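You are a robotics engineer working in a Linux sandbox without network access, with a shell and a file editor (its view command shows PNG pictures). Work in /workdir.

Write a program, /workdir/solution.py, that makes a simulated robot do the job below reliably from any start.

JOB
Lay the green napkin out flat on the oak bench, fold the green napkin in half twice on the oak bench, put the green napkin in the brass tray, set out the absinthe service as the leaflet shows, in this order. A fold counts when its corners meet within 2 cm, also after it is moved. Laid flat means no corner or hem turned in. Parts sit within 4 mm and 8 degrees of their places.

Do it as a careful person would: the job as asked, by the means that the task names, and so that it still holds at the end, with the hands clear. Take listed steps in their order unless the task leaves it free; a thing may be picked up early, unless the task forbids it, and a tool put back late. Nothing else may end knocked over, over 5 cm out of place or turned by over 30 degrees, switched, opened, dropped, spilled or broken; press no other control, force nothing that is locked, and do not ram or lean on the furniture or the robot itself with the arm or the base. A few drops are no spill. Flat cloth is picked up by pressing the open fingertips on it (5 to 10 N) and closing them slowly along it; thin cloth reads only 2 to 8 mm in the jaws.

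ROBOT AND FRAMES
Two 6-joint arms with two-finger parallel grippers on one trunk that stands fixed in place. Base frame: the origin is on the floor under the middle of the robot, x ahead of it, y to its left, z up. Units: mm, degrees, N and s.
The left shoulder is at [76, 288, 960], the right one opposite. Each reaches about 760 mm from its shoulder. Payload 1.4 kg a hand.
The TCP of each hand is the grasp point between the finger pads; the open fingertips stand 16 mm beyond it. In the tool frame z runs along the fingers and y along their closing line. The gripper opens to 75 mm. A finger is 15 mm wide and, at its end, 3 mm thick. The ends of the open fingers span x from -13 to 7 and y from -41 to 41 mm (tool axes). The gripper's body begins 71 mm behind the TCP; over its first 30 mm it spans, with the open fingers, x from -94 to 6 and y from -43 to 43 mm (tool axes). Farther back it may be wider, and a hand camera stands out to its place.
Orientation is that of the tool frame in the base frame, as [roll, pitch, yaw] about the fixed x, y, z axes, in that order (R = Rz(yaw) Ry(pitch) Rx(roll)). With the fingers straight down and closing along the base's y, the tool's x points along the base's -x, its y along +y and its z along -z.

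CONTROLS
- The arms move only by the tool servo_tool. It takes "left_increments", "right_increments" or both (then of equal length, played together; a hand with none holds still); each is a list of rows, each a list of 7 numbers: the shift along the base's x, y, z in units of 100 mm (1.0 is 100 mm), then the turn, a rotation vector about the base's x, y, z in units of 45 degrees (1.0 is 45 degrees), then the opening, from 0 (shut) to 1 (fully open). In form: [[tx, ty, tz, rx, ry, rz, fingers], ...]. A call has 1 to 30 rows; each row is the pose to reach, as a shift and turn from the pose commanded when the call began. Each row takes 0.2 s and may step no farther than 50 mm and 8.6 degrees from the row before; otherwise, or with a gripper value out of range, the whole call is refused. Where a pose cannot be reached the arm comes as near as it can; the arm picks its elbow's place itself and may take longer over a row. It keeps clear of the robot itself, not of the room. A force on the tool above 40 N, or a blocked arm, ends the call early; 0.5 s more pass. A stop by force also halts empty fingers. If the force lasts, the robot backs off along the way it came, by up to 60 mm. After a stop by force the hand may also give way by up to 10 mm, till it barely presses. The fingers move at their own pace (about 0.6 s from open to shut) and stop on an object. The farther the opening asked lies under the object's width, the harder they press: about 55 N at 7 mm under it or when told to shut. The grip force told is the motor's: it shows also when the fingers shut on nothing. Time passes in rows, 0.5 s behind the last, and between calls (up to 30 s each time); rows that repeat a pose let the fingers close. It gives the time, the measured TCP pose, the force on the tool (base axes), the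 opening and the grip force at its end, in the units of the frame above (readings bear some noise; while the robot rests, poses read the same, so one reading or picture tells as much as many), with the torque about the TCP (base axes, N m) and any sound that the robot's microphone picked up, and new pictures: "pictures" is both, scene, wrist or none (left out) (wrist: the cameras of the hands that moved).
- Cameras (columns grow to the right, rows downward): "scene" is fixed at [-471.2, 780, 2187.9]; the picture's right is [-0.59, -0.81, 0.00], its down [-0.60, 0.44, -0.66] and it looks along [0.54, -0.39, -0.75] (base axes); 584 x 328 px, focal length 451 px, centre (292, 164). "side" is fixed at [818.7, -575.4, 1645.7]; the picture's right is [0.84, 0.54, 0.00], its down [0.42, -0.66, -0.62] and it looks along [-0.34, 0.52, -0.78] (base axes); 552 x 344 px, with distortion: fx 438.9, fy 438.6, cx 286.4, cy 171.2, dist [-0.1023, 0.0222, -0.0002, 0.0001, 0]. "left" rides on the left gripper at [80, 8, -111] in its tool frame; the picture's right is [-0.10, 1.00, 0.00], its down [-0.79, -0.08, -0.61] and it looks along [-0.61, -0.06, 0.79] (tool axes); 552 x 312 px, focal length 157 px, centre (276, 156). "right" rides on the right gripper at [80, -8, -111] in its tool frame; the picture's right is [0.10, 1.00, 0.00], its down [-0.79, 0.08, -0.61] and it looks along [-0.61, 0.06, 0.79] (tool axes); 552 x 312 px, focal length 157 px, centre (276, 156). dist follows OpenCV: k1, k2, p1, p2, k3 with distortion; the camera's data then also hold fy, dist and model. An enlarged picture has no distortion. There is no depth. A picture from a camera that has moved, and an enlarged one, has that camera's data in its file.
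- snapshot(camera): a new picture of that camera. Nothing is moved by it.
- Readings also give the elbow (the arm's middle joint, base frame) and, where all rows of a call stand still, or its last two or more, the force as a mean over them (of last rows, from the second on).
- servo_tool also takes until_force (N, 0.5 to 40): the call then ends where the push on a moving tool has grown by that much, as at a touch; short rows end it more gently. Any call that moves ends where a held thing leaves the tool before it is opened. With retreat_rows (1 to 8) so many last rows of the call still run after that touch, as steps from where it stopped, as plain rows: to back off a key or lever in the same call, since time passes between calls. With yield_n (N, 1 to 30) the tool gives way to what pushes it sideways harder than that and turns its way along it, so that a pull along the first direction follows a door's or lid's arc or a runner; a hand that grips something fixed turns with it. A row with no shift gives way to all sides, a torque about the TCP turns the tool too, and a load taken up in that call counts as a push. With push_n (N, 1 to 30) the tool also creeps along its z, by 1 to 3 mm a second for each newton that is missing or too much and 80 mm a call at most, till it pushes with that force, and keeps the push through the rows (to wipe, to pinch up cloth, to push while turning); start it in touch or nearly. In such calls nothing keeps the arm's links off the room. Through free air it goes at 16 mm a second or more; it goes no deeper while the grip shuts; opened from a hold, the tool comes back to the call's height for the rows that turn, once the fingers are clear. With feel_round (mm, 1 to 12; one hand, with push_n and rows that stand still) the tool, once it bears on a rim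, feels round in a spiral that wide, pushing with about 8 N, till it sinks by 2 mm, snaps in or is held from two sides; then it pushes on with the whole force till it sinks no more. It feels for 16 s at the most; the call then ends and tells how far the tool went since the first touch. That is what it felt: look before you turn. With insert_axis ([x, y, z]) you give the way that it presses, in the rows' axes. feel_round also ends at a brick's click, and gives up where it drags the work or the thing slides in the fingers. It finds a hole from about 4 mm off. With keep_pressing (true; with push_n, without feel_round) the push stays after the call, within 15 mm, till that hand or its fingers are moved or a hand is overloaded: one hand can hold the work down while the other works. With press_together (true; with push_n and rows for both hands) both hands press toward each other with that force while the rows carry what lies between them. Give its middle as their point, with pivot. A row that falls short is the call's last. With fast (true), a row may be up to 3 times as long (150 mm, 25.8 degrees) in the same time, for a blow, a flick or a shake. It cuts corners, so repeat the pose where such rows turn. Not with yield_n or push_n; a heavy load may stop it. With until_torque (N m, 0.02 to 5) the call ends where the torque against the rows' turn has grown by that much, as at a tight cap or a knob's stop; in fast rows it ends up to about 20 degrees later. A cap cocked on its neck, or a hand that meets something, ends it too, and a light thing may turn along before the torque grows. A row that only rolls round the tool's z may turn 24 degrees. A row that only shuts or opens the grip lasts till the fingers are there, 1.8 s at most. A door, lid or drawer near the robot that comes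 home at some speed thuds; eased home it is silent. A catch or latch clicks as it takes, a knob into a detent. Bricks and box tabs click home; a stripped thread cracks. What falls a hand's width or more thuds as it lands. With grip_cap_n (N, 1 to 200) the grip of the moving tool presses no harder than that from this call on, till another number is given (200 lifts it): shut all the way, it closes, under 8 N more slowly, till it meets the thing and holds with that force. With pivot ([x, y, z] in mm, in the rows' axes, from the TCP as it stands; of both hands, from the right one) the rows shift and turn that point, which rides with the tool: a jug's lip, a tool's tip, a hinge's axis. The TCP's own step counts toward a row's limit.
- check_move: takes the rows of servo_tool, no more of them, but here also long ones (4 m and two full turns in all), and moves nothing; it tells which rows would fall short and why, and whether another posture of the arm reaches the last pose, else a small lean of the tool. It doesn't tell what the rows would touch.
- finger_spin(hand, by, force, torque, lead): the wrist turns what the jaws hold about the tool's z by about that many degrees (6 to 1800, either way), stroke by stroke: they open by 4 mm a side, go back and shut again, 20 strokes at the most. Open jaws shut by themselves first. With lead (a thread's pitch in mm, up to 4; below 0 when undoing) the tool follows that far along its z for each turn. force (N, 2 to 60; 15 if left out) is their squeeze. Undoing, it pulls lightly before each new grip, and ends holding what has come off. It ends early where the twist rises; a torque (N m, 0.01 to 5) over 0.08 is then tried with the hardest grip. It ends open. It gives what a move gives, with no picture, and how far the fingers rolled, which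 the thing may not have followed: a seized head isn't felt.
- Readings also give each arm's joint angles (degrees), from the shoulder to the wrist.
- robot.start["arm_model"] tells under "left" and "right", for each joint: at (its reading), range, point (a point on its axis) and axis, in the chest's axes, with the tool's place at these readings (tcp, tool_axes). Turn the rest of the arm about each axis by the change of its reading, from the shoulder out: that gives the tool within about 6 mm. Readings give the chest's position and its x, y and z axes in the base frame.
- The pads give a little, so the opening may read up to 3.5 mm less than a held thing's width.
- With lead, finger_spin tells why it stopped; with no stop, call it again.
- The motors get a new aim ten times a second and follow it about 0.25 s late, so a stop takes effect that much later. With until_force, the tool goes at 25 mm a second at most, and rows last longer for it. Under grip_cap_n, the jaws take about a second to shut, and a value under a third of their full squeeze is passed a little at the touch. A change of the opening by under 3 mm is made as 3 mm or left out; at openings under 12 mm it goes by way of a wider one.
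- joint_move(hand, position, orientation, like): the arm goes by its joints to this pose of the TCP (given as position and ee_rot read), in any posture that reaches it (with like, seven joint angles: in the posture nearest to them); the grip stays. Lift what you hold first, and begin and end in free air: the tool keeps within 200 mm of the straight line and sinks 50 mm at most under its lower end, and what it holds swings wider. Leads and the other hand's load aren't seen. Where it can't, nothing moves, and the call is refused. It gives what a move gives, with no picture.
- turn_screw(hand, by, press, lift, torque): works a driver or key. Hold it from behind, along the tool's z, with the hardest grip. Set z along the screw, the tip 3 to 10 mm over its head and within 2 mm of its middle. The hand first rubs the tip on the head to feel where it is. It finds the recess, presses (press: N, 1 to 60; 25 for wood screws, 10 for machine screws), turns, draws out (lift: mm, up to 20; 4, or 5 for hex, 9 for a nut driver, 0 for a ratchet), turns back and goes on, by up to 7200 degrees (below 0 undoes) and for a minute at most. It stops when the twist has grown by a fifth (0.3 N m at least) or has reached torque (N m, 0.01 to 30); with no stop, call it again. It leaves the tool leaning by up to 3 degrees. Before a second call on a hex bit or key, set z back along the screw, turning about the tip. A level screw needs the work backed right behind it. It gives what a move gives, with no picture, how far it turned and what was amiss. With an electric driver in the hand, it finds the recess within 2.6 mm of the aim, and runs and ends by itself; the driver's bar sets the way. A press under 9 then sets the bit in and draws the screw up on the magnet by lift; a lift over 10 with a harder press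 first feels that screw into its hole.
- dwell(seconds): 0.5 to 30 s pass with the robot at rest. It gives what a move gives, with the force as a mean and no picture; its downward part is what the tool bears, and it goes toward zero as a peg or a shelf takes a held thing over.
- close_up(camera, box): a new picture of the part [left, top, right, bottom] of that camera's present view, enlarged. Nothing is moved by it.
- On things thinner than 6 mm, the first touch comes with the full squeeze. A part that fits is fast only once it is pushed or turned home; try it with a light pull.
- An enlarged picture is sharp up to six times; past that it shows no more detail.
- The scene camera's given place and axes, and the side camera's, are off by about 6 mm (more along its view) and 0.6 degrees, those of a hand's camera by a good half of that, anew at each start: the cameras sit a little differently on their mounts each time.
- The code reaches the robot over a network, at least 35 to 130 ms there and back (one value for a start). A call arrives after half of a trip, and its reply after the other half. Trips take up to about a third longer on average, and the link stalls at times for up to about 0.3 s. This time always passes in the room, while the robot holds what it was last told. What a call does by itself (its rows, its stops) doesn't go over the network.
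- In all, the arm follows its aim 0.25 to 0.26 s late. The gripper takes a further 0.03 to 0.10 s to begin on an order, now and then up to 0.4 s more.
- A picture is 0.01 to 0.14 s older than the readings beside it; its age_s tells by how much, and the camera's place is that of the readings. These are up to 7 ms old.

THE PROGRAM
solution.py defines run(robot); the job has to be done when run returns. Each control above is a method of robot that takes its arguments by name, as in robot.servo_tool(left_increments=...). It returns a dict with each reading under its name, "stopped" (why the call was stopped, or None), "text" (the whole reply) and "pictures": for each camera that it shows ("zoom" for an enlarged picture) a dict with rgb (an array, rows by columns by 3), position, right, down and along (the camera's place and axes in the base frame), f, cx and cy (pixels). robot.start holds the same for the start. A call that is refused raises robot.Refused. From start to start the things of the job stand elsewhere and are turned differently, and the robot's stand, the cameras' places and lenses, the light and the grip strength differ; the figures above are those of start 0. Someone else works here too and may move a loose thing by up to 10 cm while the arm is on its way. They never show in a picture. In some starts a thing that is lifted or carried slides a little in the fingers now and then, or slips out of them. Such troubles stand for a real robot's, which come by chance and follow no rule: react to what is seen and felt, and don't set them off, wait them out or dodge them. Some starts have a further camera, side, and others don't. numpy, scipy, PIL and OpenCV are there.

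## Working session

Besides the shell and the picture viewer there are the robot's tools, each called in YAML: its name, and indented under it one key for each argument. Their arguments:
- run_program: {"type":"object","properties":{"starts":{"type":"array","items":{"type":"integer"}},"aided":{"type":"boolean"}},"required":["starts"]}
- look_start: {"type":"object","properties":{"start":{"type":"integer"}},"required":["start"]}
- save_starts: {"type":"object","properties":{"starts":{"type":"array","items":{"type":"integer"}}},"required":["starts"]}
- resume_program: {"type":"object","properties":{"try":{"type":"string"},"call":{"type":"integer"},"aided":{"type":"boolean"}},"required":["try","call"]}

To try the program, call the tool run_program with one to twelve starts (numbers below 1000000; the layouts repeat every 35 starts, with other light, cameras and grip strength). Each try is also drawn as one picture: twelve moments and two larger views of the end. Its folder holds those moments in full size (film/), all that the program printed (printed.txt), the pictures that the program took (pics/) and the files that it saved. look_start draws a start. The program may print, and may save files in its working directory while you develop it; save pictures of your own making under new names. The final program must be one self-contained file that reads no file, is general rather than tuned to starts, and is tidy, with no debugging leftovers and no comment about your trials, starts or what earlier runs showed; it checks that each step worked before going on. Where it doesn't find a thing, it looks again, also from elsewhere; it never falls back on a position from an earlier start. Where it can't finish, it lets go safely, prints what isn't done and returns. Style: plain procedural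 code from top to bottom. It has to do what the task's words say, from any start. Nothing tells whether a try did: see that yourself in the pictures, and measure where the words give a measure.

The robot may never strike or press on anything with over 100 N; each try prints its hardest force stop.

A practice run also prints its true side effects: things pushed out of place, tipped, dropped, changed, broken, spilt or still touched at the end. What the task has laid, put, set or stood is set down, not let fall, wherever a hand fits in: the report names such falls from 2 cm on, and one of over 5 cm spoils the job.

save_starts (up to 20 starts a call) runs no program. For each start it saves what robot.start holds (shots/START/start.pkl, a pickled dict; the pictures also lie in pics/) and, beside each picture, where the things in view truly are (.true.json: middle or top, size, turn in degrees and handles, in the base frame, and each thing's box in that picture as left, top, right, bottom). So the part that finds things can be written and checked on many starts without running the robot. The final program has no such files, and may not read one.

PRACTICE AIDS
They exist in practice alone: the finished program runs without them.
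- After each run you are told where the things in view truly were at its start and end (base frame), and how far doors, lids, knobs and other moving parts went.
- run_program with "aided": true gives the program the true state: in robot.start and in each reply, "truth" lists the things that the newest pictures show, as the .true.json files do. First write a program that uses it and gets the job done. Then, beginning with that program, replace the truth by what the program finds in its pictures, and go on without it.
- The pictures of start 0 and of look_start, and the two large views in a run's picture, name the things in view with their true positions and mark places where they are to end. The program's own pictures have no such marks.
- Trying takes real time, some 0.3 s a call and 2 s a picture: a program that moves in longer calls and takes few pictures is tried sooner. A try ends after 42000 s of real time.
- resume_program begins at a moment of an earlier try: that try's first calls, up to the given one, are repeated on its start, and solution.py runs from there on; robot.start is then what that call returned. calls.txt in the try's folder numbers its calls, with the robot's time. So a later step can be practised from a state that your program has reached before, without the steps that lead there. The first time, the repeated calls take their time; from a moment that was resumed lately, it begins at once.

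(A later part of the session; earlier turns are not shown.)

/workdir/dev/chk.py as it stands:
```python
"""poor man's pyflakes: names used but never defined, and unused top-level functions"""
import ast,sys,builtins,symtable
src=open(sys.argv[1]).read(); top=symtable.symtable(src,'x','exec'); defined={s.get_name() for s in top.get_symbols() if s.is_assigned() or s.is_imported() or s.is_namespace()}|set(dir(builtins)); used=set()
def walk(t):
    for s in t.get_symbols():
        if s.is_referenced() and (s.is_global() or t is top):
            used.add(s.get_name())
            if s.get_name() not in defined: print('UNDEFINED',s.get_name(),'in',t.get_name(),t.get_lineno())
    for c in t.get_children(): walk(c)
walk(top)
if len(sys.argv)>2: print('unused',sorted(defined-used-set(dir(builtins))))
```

run_program:
  starts: [497,510,513,514]
  aided: true

```text
start 497: the program ran to its end; ended at 243 s after 141 calls; force stops 0; side effects: none; picture: runs/135_start497/film.png
truly, at the start (base frame, mm): green napkin middle [499.0, 104.0, 758.0], its own corners [[436.0, 115.0, 736.0], [488.0, -4.0, 736.0], [492.0, 109.0, 806.0], [510.0, 226.0, 736.0]], 18% lying open; oak bench top [587.0, 220.0, 735.0], turned -90.0 degrees; linen tray top [413.0, 407.0, 739.0], turned -90.0 degrees; walnut serving plank middle [491.0, -194.0, 766.0], turned -89.0 degrees; reservoir glass middle [399.0, -161.0, 789.0], turned -88.0 degrees; small carafe middle [260.0, -375.0, 800.0], turned -138.0 degrees; absinthe miniature middle [407.0, -379.0, 784.0], turned 66.0 degrees; dripper bowl middle [265.0, -133.0, 756.0], turned 73.0 degrees; absinthe sugar cube middle [326.0, -384.0, 752.0], turned 31.0 degrees; carafe stopper middle [272.0, -226.0, 759.0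], turned -42.0 degrees; stirrer middle [361.0, -370.0, 803.0], turned -88.0 degrees; absinthe board middle [387.0, -257.0, 753.0], turned -88.0 degrees; brass tray middle [413.0, 407.0, 746.0], turned -90.0 degrees
truly, at the end (base frame, mm): green napkin middle [499.0, 104.0, 758.0], its own corners [[436.0, 115.0, 736.0], [488.0, -4.0, 736.0], [492.0, 109.0, 806.0], [510.0, 226.0, 736.0]], 18% lying open; oak bench top [587.0, 220.0, 735.0], turned -90.0 degrees; linen tray top [413.0, 407.0, 739.0], turned -90.0 degrees; walnut serving plank middle [491.0, -194.0, 766.0], turned -89.0 degrees; reservoir glass middle [399.0, -161.0, 789.0], turned -88.0 degrees; small carafe middle [260.0, -375.0, 800.0], turned -138.0 degrees; absinthe miniature middle [407.0, -379.0, 784.0], turned 66.0 degrees; dripper bowl middle [265.0, -133.0, 756.0], turned 73.0 degrees; absinthe sugar cube middle [326.0, -384.0, 752.0], turned 31.0 degrees; carafe stopper middle [272.0, -226.0, 759.0], turned -42.0 degrees; stirrer middle [494.0, -293.0, 822.0], turned -104.0 degrees; absinthe board middle [387.0, -257.0, 753.0], turned -88.0 degrees; brass tray middle [413.0, 407.0, 746.0], turned -90.0 degrees; small wooden bin middle [762.0, -323.0, 772.0], turned -90.0 degrees
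| 28 t2 [ 7  4 27]t2 | 27 t5 [12  2 26]t6 | 27 t4 [ 8  8 26]t5 | 0 t0 [8 7 0]t0 [-0.91 -1.22 -0.66] | 0 t0 [1 0 0]t0 [-0.93 -1.18 -0.13] True True [ 1 -1  0]t1

start 510: the program ran to its end; ended at 295 s after 173 calls; force stops 0; side effects: none; picture: runs/135_start510/film.png
truly, at the start (base frame, mm): green napkin middle [449.0, 104.0, 758.0], its own corners [[386.0, 115.0, 736.0], [438.0, -4.0, 736.0], [442.0, 109.0, 806.0], [460.0, 226.0, 736.0]], 18% lying open; oak bench top [537.0, 220.0, 735.0], turned -90.0 degrees; linen tray top [335.0, 440.0, 739.0], turned -118.0 degrees; walnut serving plank middle [456.0, -265.0, 766.0], turned -96.0 degrees; reservoir glass middle [356.0, -137.0, 789.0], turned -89.0 degrees; small carafe middle [332.0, -241.0, 800.0], turned 175.0 degrees; absinthe miniature middle [202.0, -370.0, 784.0], turned -16.0 degrees; dripper bowl middle [206.0, -179.0, 756.0], turned -78.0 degrees; absinthe sugar cube middle [205.0, -297.0, 752.0], turned 29.0 degrees; carafe stopper middle [335.0, -360.0, 759.0], turned -101.0 degrees; stirrer middle [301.0, -362.0, 803.0], turned -96.0 degrees; absinthe board middle [341.0, -253.0, 753.0], turned -96.0 degrees; brass tray middle [335.0, 440.0, 746.0], turned -118.0 degrees
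truly, at the end (base frame, mm): green napkin middle [449.0, 104.0, 758.0], its own corners [[386.0, 115.0, 736.0], [438.0, -4.0, 736.0], [442.0, 109.0, 806.0], [460.0, 226.0, 736.0]], 18% lying open; oak bench top [537.0, 220.0, 735.0], turned -90.0 degrees; linen tray top [335.0, 440.0, 739.0], turned -118.0 degrees; walnut serving plank middle [456.0, -265.0, 766.0], turned -96.0 degrees; reservoir glass middle [356.0, -137.0, 789.0], turned -89.0 degrees; small carafe middle [332.0, -241.0, 800.0], turned 175.0 degrees; absinthe miniature middle [202.0, -370.0, 784.0], turned -16.0 degrees; dripper bowl middle [206.0, -179.0, 756.0], turned -78.0 degrees; absinthe sugar cube middle [205.0, -297.0, 752.0], turned 29.0 degrees; carafe stopper middle [335.0, -360.0, 759.0], turned -101.0 degrees; stirrer middle [447.0, -363.0, 822.0], turned -97.0 degrees; absinthe board middle [342.0, -253.0, 753.0], turned -96.0 degrees; brass tray middle [335.0, 440.0, 746.0], turned -118.0 degrees; small wooden bin middle [704.0, -331.0, 772.0], turned -104.0 degrees
| 26 t0 [ 4  0 27]t0 | 26 t0 [ 4 -4 27]t0 | 26 t0 [ 5  4 27]t0 | -1 t0 [-13  -1   0]t0 [-0.   -1.04 -0.06] | 26 t0 [-3 -3 27]t0 | -1 t0 [0 0 0]t0 [-0.78 -1.04 -0.15] True True [ 1 -1  0]t1

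start 513: the program ran to its end; ended at 277 s after 164 calls; force stops 0; side effects: none; picture: runs/135_start513/film.png
truly, at the start (base frame, mm): green napkin middle [502.0, 103.0, 759.0], its own corners [[435.0, 114.0, 736.0], [488.0, -4.0, 736.0], [495.0, 109.0, 804.0], [500.0, 216.0, 736.0]], 18% lying open; oak bench top [587.0, 220.0, 735.0], turned -90.0 degrees; linen tray top [417.0, 312.0, 739.0], turned -123.0 degrees; walnut serving plank middle [513.0, -252.0, 766.0], turned -88.0 degrees; reservoir glass middle [389.0, -139.0, 789.0], turned -90.0 degrees; small carafe middle [413.0, -245.0, 800.0], turned -88.0 degrees; absinthe miniature middle [236.0, -131.0, 784.0], turned -69.0 degrees; dripper bowl middle [283.0, -201.0, 756.0], turned 81.0 degrees; absinthe sugar cube middle [268.0, -279.0, 752.0], turned 169.0 degrees; carafe stopper middle [242.0, -354.0, 759.0], turned 149.0 degrees; stirrer middle [372.0, -370.0, 804.0], turned -88.0 degrees; absinthe board middle [398.0, -255.0, 753.0], turned -88.0 degrees; brass tray middle [417.0, 312.0, 746.0], turned -123.0 degrees
truly, at the end (base frame, mm): green napkin middle [502.0, 103.0, 759.0], its own corners [[435.0, 114.0, 736.0], [488.0, -4.0, 736.0], [495.0, 109.0, 804.0], [500.0, 216.0, 736.0]], 18% lying open; oak bench top [587.0, 220.0, 735.0], turned -90.0 degrees; linen tray top [417.0, 312.0, 739.0], turned -123.0 degrees; walnut serving plank middle [513.0, -252.0, 766.0], turned -88.0 degrees; reservoir glass middle [389.0, -139.0, 789.0], turned -90.0 degrees; small carafe middle [413.0, -245.0, 800.0], turned -88.0 degrees; absinthe miniature middle [237.0, -131.0, 784.0], turned -69.0 degrees; dripper bowl middle [283.0, -201.0, 756.0], turned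 81.0 degrees; absinthe sugar cube middle [268.0, -279.0, 752.0], turned 169.0 degrees; carafe stopper middle [242.0, -354.0, 759.0], turned 149.0 degrees; stirrer middle [518.0, -352.0, 821.0], turned -87.0 degrees; absinthe board middle [398.0, -255.0, 753.0], turned -88.0 degrees; brass tray middle [417.0, 312.0, 746.0], turned -123.0 degrees; small wooden bin middle [791.0, -311.0, 772.0], turned -78.0 degrees
| 26 t3 [ 7 -6 27]t2 | 27 t2 [ 1 -8 27]t3 | 26 t1 [ 7  1 27]t1 | -1 t0 [-10   9   0]t1 [ 0.02 -1.05 -0.05] | 26 t2 [-2 -2 27]t3 | -1 t0 [0 1 0]t0 [-0.95 -1.14 -0.21] True True [ 2 -2  0]t3

start 514: the program ran to its end; ended at 245 s after 146 calls; force stops 0; side effects: none; picture: runs/135_start514/film.png
truly, at the start (base frame, mm): green napkin middle [499.0, 104.0, 758.0], its own corners [[436.0, 115.0, 736.0], [488.0, -4.0, 736.0], [492.0, 109.0, 806.0], [510.0, 226.0, 736.0]], 18% lying open; oak bench top [587.0, 220.0, 735.0], turned -90.0 degrees; linen tray top [430.0, 465.0, 739.0], turned -79.0 degrees; walnut serving plank middle [513.0, -288.0, 766.0], turned 81.0 degrees; reservoir glass middle [405.0, -132.0, 789.0], turned -125.0 degrees; small carafe middle [408.0, -288.0, 800.0], turned -160.0 degrees; absinthe miniature middle [234.0, -296.0, 784.0], turned 57.0 degrees; dripper bowl middle [323.0, -166.0, 756.0], turned -92.0 degrees; absinthe sugar cube middle [252.0, -164.0, 752.0], turned -126.0 degrees; carafe stopper middle [316.0, -378.0, 759.0], turned 35.0 degrees; stirrer middle [360.0, -365.0, 803.0], turned -92.0 degrees; absinthe board middle [394.0, -254.0, 753.0], turned -92.0 degrees
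truly, at the end (base frame, mm): green napkin middle [499.0, 104.0, 758.0], its own corners [[436.0, 115.0, 736.0], [488.0, -4.0, 736.0], [492.0, 109.0, 806.0], [510.0, 226.0, 736.0]], 18% lying open; oak bench top [587.0, 220.0, 735.0], turned -90.0 degrees; linen tray top [430.0, 465.0, 739.0], turned -79.0 degrees; walnut serving plank middle [513.0, -288.0, 766.0], turned 81.0 degrees; reservoir glass middle [405.0, -132.0, 789.0], turned -125.0 degrees; small carafe middle [408.0, -288.0, 800.0], turned -160.0 degrees; absinthe miniature middle [234.0, -296.0, 784.0], turned 57.0 degrees; dripper bowl middle [323.0, -166.0, 756.0], turned -92.0 degrees; absinthe sugar cube middle [252.0, -164.0, 752.0], turned -126.0 degrees; carafe stopper middle [316.0, -378.0, 759.0], turned 35.0 degrees; stirrer middle [529.0, -192.0, 822.0], turned -89.0 degrees; absinthe board middle [394.0, -254.0, 753.0], turned -92.0 degrees; brass tray middle [430.0, 465.0, 746.0], turned -79.0 degrees; small wooden bin middle [764.0, -280.0, 772.0], turned -86.0 degrees
| 28 t4 [12  3 26]t4 | 27 t2 [ 9 -2 27]t2 | 27 t1 [ 7  7 27]t1 | 0 t0 [9 5 0]t0 [-0.83 -1.24 -0.65] | 0 t0 [ 1 -1  0]t1 [-0.93 -1.28 -0.22] True True [ 1 -1  0]t1
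```

```bash
cd /workdir/dev && ./fin.sh && cp ../solution.py final_136.py && python3 chk.py ../solution.py x; wc ../solution.py; cat fin.sh
```

```text
  2763  19063 142840 /workdir/solution.py
unused ['run']
  2763  19063 142840 ../solution.py
#!/bin/bash
# final build
cd /workdir/dev; cat src/*.py | grep -v '#dev$' | python3 -c "
import sys,re
t=sys.stdin.read()
t=re.sub(r'\n+(# -{20})', r'\n\n\n\1', t); t=re.sub(r'\n{4,}', '\n\n\n', t)
sys.stdout.write(t.strip()+'\n')" > /workdir/solution.py; python3 -m py_compile /workdir/solution.py; python3 chk.py ../solution.py; wc /workdir/solution.py
```

```bash
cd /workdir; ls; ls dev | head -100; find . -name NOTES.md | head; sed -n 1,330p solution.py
```

```text
NOTES.md
__pycache__
dev
pics
runs
shots
solution.py
start0
view
__pycache__
ba.py
ba2.py
base.py
both.py
bright.py
chk.py
common.py
devlog.py
e1.py
e2.py
e3.py
e4.py
e5.py
e6.py
e7.py
f2.py
f3.py
fake.py
film.py
fin.sh
final_113.py
final_128.py
final_129.py
final_136.py
fo.py
free.pkl
gv.py
held.pkl
j1.py
jj.py
kk.py
land.pkl
last.py
lib.py
lv.py
m_all.py
m_asm.py
m_c1.py
m_c2.py
m_cap.py
m_cloth.py
m_col.py
m_face.py
m_feet.py
m_h1.py
m_jm.py
m_p1.py
m_p2.py
m_roll.py
m_t1.py
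m_t2.py
m_tent.py
m_tmp.py
m_unfold.py
m_x.py
maps.py
mk.sh
mkshapes.py
mos.py
moved.py
off.py
oo.py
ortho.py
ortho2.py
osheet.py
ot.py
ov.py
parts.pkl
plog.py
pp.py
pv.py
pv2.py
pv3.py
pv4.py
queue.txt
rim.pkl
shapes.pkl
sheet.py
sp.py
src
src_128
src_129
src_old10
src_old11
src_old12
src_old13
src_old14
src_old15
src_old16
src_old17
src_old8
src_old9
sub.py
t1.py
t10.py
t11.py
t12.py
t13.py
t14.py
./NOTES.md
"""Spreads and folds the napkin, puts it in the tray and sets out the absinthe service.

Lengths are in mm, angles in degrees, places in the base frame.
"""
import cv2
import numpy as np
from scipy import ndimage
from scipy.optimize import least_squares
from scipy.spatial.distance import cdist
from scipy.spatial.transform import Rotation
from scipy.stats import theilslopes

X, Y, Z = STILL = np.eye(3)
BENCH = 735.0
ARM = {}
JOB = {}


class Unfinished(Exception):
    """A step that could not be brought to its end."""


# ---------------------------------------------------------------- geometry

def unit(v):
    v = np.asarray(v, float)
    return v / np.maximum(np.linalg.norm(v, axis=-1, keepdims=True), 1e-12)


def length(v):
    return np.linalg.norm(v, axis=-1)


def turn(vector):
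    """The rotation matrix of a rotation vector in degrees."""
    return Rotation.from_rotvec(np.radians(vector)).as_matrix()


def turn_of(matrix):
    return np.degrees(Rotation.from_matrix(matrix).as_rotvec())


def heading(v):
    return np.degrees(np.arctan2(v[1], v[0]))


def along(angle):
    angle = np.radians(angle)
    return np.stack([np.cos(angle), np.sin(angle), np.zeros_like(angle)], -1)


def wrap(angle, period=360):
    return (angle + period / 2) % period - period / 2


def at_height(point, z):
    return np.array([point[0], point[1], z], float)


def pointing(yaw=0.0, lean=0.0, lean_to=None):
    """Tool axes: fingers down and closing across `yaw`, their tips leant out towards `lean_to`."""
    axis = along((yaw if lean_to is None else lean_to) - 90)
    return turn(axis * lean) @ turn(Z * yaw) @ np.diag([-1.0, 1.0, -1.0])


# ---------------------------------------------------------------- arm model

SIDE = {"left": 1.0, "right": -1.0}
SHOULDER = {hand: np.array([60.0, 300.0 * side, 960.0]) for hand, side in SIDE.items()}
UPPER_ARM, FOREARM, FOREARM_BEND, WRIST = 264.0, 252.2, 13.76, 74.0
HAND = np.array([44.0, 0.0, 166.3])
RANGE = np.array([[-148, 173], [-88, 118], [22, 175], [-88, 88], [2, 178], [-118, 118]], float)
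SAG = np.array([0, 0.02, 0.04, 0.17, 0.3, 0])
BACKLASH = np.array([0.14, 0.1, 0.0, 0.12, 0.04, 0.08])
DRAG = np.array([1.0, 0.3, 0.3, 0.06, 0.08, 0.1])
STIFFNESS = np.radians([80, 80, 80, 10, 10, 10])
FULL_OPENING = 75.0
TRUNK = np.array([160, 860])  # its front and its top
CAMERA_BOUNDS = np.array([194, 128, 886])  # a hand's camera meets the trunk within these


def other_hand(hand):
    return "left" if hand == "right" else "right"


def link_angles(q):
    return np.radians([q[..., 1], q[..., 1] + q[..., 2] - FOREARM_BEND, q[..., 1] + q[..., 2] + q[..., 3]])


def forward(hand, q):
    """Place and axes of the tool for one set of joint angles, or for many."""
    side, q = SIDE[hand], np.asarray(q, float)
    yaw = np.radians(-side * q[..., 0])
    upper, fore, wrist = link_angles(q)
    out = 20 + UPPER_ARM * np.sin(upper) + FOREARM * np.sin(fore) + WRIST * np.sin(wrist)
    up = UPPER_ARM * np.cos(upper) + FOREARM * np.cos(fore) + WRIST * np.cos(wrist)
    axes = Rotation.from_euler("ZYX", np.stack([yaw, wrist, np.radians(side * (90 - q[..., 4]))], -1)).as_matrix()
    axes = axes @ turn(-side * q[..., 5:] * Z)
    return SHOULDER[hand] + np.stack([out * np.cos(yaw), out * np.sin(yaw), up], -1) + axes @ HAND, axes


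def joints(hand, place, axes):
    """The joint angles for a tool pose; out of reach, the elbow comes out overstretched."""
    side = SIDE[hand]
    wrist = place - axes @ HAND - SHOULDER[hand]
    yaw = heading(wrist)
    x, _, z = (turn(Z * -yaw) @ axes).T
    pitch = np.arctan2(z[0], z[2]) % (2 * np.pi)
    out, up = length(wrist[:2]) - 20 - WRIST * np.sin(pitch), wrist[2] - WRIST * np.cos(pitch)
    stretch = (out ** 2 + up ** 2 - UPPER_ARM ** 2 - FOREARM ** 2) / (2 * UPPER_ARM * FOREARM)
    bend = np.arccos(np.clip(stretch, -1, 1))
    shoulder = np.degrees(np.arctan2(out, up) - np.arctan2(FOREARM * np.sin(bend), UPPER_ARM + FOREARM * np.cos(bend)))
    elbow = np.degrees(bend - max(0, stretch - 1)) + FOREARM_BEND
    normal = np.array([np.cos(pitch), 0, -np.sin(pitch)])
    return np.array([-side * yaw, shoulder, elbow, np.degrees(pitch) - shoulder - elbow,
                     90 + side * np.degrees(np.arcsin(np.clip(z[1], -1, 1))),
                     side * np.degrees(np.arctan2(x @ np.cross(normal, z), x @ normal))])


def leeway(hand, place, axes):
    """How many degrees the tightest joint has left at this pose; below 0 it is out of reach."""
    q = joints(hand, place, axes) - ARM[hand]["offset"]
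    return min((q - RANGE[:, 0]).min(), (RANGE[:, 1] - q).min())


def weight_on_joints(hand, q):
    """The torques (N m) that the arm's own weight puts on its joints."""
    upper, fore, wrist = np.sin(link_angles(q))
    tilt = np.radians(q[4] - 90)
    on_wrist = wrist * (1.05 + 0.62 * np.cos(tilt)) + 0.07 * np.cos(link_angles(q)[2]) * np.cos(np.radians(q[5]))
    on_elbow = on_wrist + 5.44 * fore
    return np.array([0, on_elbow + 8.93 * upper, on_elbow, on_wrist, -0.62 * np.sin(tilt) * -np.cos(link_angles(q)[2]), 0])


def push_on_joints(hand, q):
    """The torques (N m) that the motors need for the force that the tool is to exert."""
    return ARM[hand]["push"] @ slopes(hand, q)[:3] * np.degrees(0.001)


def slack(hand, q, way):
    """How far the links stand from their motors by sag and backlash, after moving that way."""
    weight = weight_on_joints(hand, q) - push_on_joints(hand, q)
    return SAG * weight + BACKLASH * np.tanh((weight - DRAG * way) / (0.6 * DRAG))


def friction(hand, q):
    """How far each motor's order has to lead it, to move it backward and to move it forward."""
    usual = np.array([0.42, 0.35 + 0.11 * abs(weight_on_joints(hand, q)[1]), 0.95, 0.8, 0.8, 0.75])
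    return ARM[hand]["friction"] * [-usual, usual]


# ---------------------------------------------------------------- moving

def read_pose(hand, reply):
    return np.array(reply[hand + "_position"]), Rotation.from_euler("xyz", reply[hand + "_ee_rot"], degrees=True).as_matrix()


def slopes(hand, q):
    """The tool's shift and turn for a degree of each joint."""
    (place, axes), (places, all_axes) = forward(hand, q), forward(hand, q + 0.01 * np.eye(6))
    return np.c_[places - place, turn_of(all_axes @ axes.T)].T / 0.01


def read_joints(hand, reply):
    """The motors' angles, from their own readings and the reading of the tool's pose together."""
    q = np.delete(reply[hand + "_joint angles"], 2)
    (place, axes), (read_place, read_axes) = forward(hand, q), read_pose(hand, reply)
    noise = np.array([0.12] * 3 + [0.04] * 3)
    table = slopes(hand, q) / noise[:, None]
    return q + np.linalg.solve(table.T @ table + np.eye(6) / 0.035 ** 2, table.T @ (np.r_[read_place - place, turn_of(read_axes @ axes.T)] / noise))


def take_readings(reply):
    JOB["reply"] = reply
    for hand, arm in ARM.items():
        q = read_joints(hand, reply)
        step = q - arm["motors"]
        arm["way"] = np.clip(arm["way"] + np.where(abs(step) > 0.06, step, 0) / 0.16, -1, 1)
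        arm["motors"], arm["opening"] = q, reply[hand + "_opening"]
    return reply


def wake(robot):
    """Sets up what is known of the arms before they have moved."""
    JOB.clear()
    JOB["robot"] = robot
    for hand in SIDE:
        model, camera = robot.start["arm_model"][hand], robot.start["pictures"][hand]
        axes = turn(turn_of(np.array(model["tool_axes"]).T))
        place = np.array(model["tcp"]) + robot.start["chest position"]
        q = read_joints(hand, robot.start)
        ARM[hand] = dict(motors=q, order=q, way=np.zeros(6), offset=np.zeros(6), aim=(place, axes), push=np.zeros(3), friction=np.ones((2, 6)), unsure=False,
                         grip=robot.start[hand + "_opening"], inner=-SIDE[hand], askew=0, advance=2.25 + 0.75 * SIDE[hand],
                         lens=(camera["f"], np.array(camera["rgb"].shape[1::-1])), mount_error=np.zeros(6),
                         mount=(axes.T @ (camera["position"] - place), axes.T @ camera_axes(camera)))
    take_readings(robot.start)


def true_joints(hand):
    arm = ARM[hand]
    return arm["motors"] + arm["offset"] + slack(hand, arm["motors"], arm["way"])


def tool(hand):
    """Where the tool truly is."""
    return forward(hand, true_joints(hand))


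def send(orders, grips, rest=3, **options):
    """Plays joint orders with their openings, for one hand or both, and rests so many rows. Returns the last reply."""
    robot, count = JOB["robot"], max(len(order) for order in orders.values()) + rest
    orders = {hand: np.array([ARM[hand]["order"], *order] + [order[-1]] * (count - len(order))) for hand, order in orders.items()}
    grips = {hand: np.array([ARM[hand]["grip"], *grip] + [grip[-1]] * (count - len(grip))) for hand, grip in grips.items()}
    parts = np.ones(count)
    limit = 2.9 if options.get("fast") else 0.96
    for hand, order in orders.items():
        places, axes = forward(hand, order)
        parts = np.max([parts, length(np.diff(places, axis=0)) / 50 / limit,
                        length(turn_of(axes[1:] @ axes[:-1].transpose(0, 2, 1))) / 8.6 / limit], axis=0)
    times = np.concatenate([k + np.arange(1, n + 1) / n for k, n in enumerate(np.ceil(parts).astype(int))])
    for first in range(0, len(times), 30):
        rows = {}
        for hand, arm in ((hand, ARM[hand]) for hand in orders):
            table = np.c_[orders[hand], grips[hand]]
            table = np.stack([np.interp(times[first:first + 30], np.arange(count + 1), column) for column in table.T], 1)
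            (place, axes), (places, all_axes) = forward(hand, arm["order"]), forward(hand, table[:, :6])
            rows[hand + "_increments"] = np.c_[(places - place) / 100, turn_of(all_axes @ axes.T) / 45,
                                               np.clip(table[:, 6] / FULL_OPENING, 0, 1)].tolist()
            arm["order"], arm["grip"] = table[-1, :6], table[-1, 6]
        reply = take_readings(robot.servo_tool(**rows, **options))
        if reply["stopped"] or "out of reach" in reply["text"]:
            for hand, arm in ((hand, ARM[hand]) for hand in orders):
                lead = 0 if reply["stopped"] else np.clip(9 * arm["way"], *friction(hand, arm["motors"]))
                arm.update(order=arm["motors"] + lead, aim=tool(hand), push=np.zeros(3), unsure=True)
            reply["stopped"] = reply["stopped"] or "out of reach"
            break
    return reply


def renew_order(hand):
    """After a stop it is only roughly known what the arm was last told; this tells it its pose anew."""
    place, axes = forward(hand, ARM[hand]["order"])
    try:
        take_readings(JOB["robot"].joint_move(hand=hand, position=place.tolist(), like=JOB["reply"][hand + "_joint angles"],
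                                              orientation=Rotation.from_matrix(axes).as_euler("xyz", degrees=True).tolist()))
        ARM[hand]["unsure"] = bool(JOB["reply"]["stopped"])
    except JOB["robot"].Refused:
        pass


def lead_of(hand):
    """By how much each motor's order lies ahead of it against the friction."""
    arm = ARM[hand]
    return arm["order"] - arm["motors"] - push_on_joints(hand, arm["motors"]) / STIFFNESS


def orders_for(hand, path, push=None):
    """The motor orders that take the links along a path of true joint angles, leading the friction.

    The force that the tool exerts changes evenly to `push` on the way.
    """
    arm = ARM[hand]
    last, lead, way = true_joints(hand), lead_of(hand), arm["way"]
    orders = []
    for q, arm["push"] in zip(path, np.linspace(arm["push"], arm["push"] if push is None else push, len(path) + 1)[1:]):
        moves = abs(q - last) > 0.07
        way = np.where(moves, np.sign(q - last), way)
        lead = np.clip(np.where(moves, 9 * way, lead), *friction(hand, q))
        last = np.where(moves, q, last)
        order = q - arm["offset"] - slack(hand, q, way) + lead + push_on_joints(hand, q) / STIFFNESS
        orders.append(np.clip(order, RANGE[:, 0] - [0, 0, 4, 0, 0, 0], RANGE[:, 1] - 1))
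    return orders


def line(start, end, step, count=None):
    """Poses along a straight line, the start left out."""
    spin = turn_of(end[1] @ start[1].T)
    count = count or max(1, int(np.ceil(max(length(end[0] - start[0]) / step, length(spin) / min(7.0, step / 3)))))
    return [(start[0] + (end[0] - start[0]) * k, turn(spin * k) @ start[1]) for k in np.arange(1, count + 1) / count]


def drive(paths, grip=None, push=None, free=True, **options):
    """Takes each hand through its true joint angles, one set a row, easing into the last.

    A move that ends in free air tells how much friction the joints have.
    """
    starts = {hand: true_joints(hand) for hand in paths}
    paths = {hand: np.array([starts[hand], *path]) for hand, path in paths.items()}
    paths = {hand: [*path[1:-1], *(path[-1] - np.outer([0.45, 0.15, 0], path[-1] - path[-2]))] for hand, path in paths.items()}
    reply = send({hand: orders_for(hand, path, push) for hand, path in paths.items()},
                 {hand: [ARM[hand]["grip"] if grip is None else grip] * len(path) for hand, path in paths.items()}, **options)
    for hand, path in paths.items():
        travel = path[-1] - [starts[hand], *path][-5:][0]
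        if free and not reply["stopped"] and ARM[hand]["unsure"]:
            if tool(hand)[0][2] > BENCH + 50:
                renew_order(hand)
        elif free and not reply["stopped"]:
            share = np.where([travel < -0.7, travel > 0.7], np.clip(lead_of(hand) / friction(hand, path[-1]), 0.6, 1.5), 1)
            ARM[hand]["friction"] = np.clip(ARM[hand]["friction"] * share ** 0.4, 0.45, 1.9)
    return reply


def follow(paths, grip=None, **options):
    """Takes each hand through its list of true tool poses, one a row."""
    for hand, path in paths.items():
        ARM[hand]["aim"] = path[-1]
    return drive({hand: [joints(hand, *pose) for pose in path] for hand, path in paths.items()}, grip, **options)


def move(hand, *stops, step=35, grip=None, **options):
    """Straight lines through stops, each a place or a (place, axes) pair."""
    path = [ARM[hand]["aim"]]
    for stop in stops:
        path += line(path[-1], stop if isinstance(stop, tuple) else (np.asarray(stop, float), path[-1][1]), step)
    return follow({hand: path[1:]}, grip, **options)


def settle(hand, margin=1.0, tries=4):
    """Brings the joints that stuck short of the aim up to it anew, from above. Returns the miss."""
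    goal = joints(hand, *ARM[hand]["aim"])
    for _ in range(tries):
        q = true_joints(hand)
        effect = slopes(hand, q) * (goal - q) * np.array([1, 1, 1, 1.2, 1.2, 1.2])[:, None]
        if length(effect.sum(1)) < margin:
            break
        stuck = length(effect.T) > min(0.45 * margin, 0.9 * length(effect.T).max())
        end = np.where(stuck, goal, q)
        back = end - stuck * np.where([0, 1, 1, 1, 0, 0], [0, 1, 1, -1, 0, 0], np.sign(goal - q))
        drive({hand: [back, back, back, (back + end) / 2, end]})
    return length(tool(hand)[0] - ARM[hand]["aim"][0])
```

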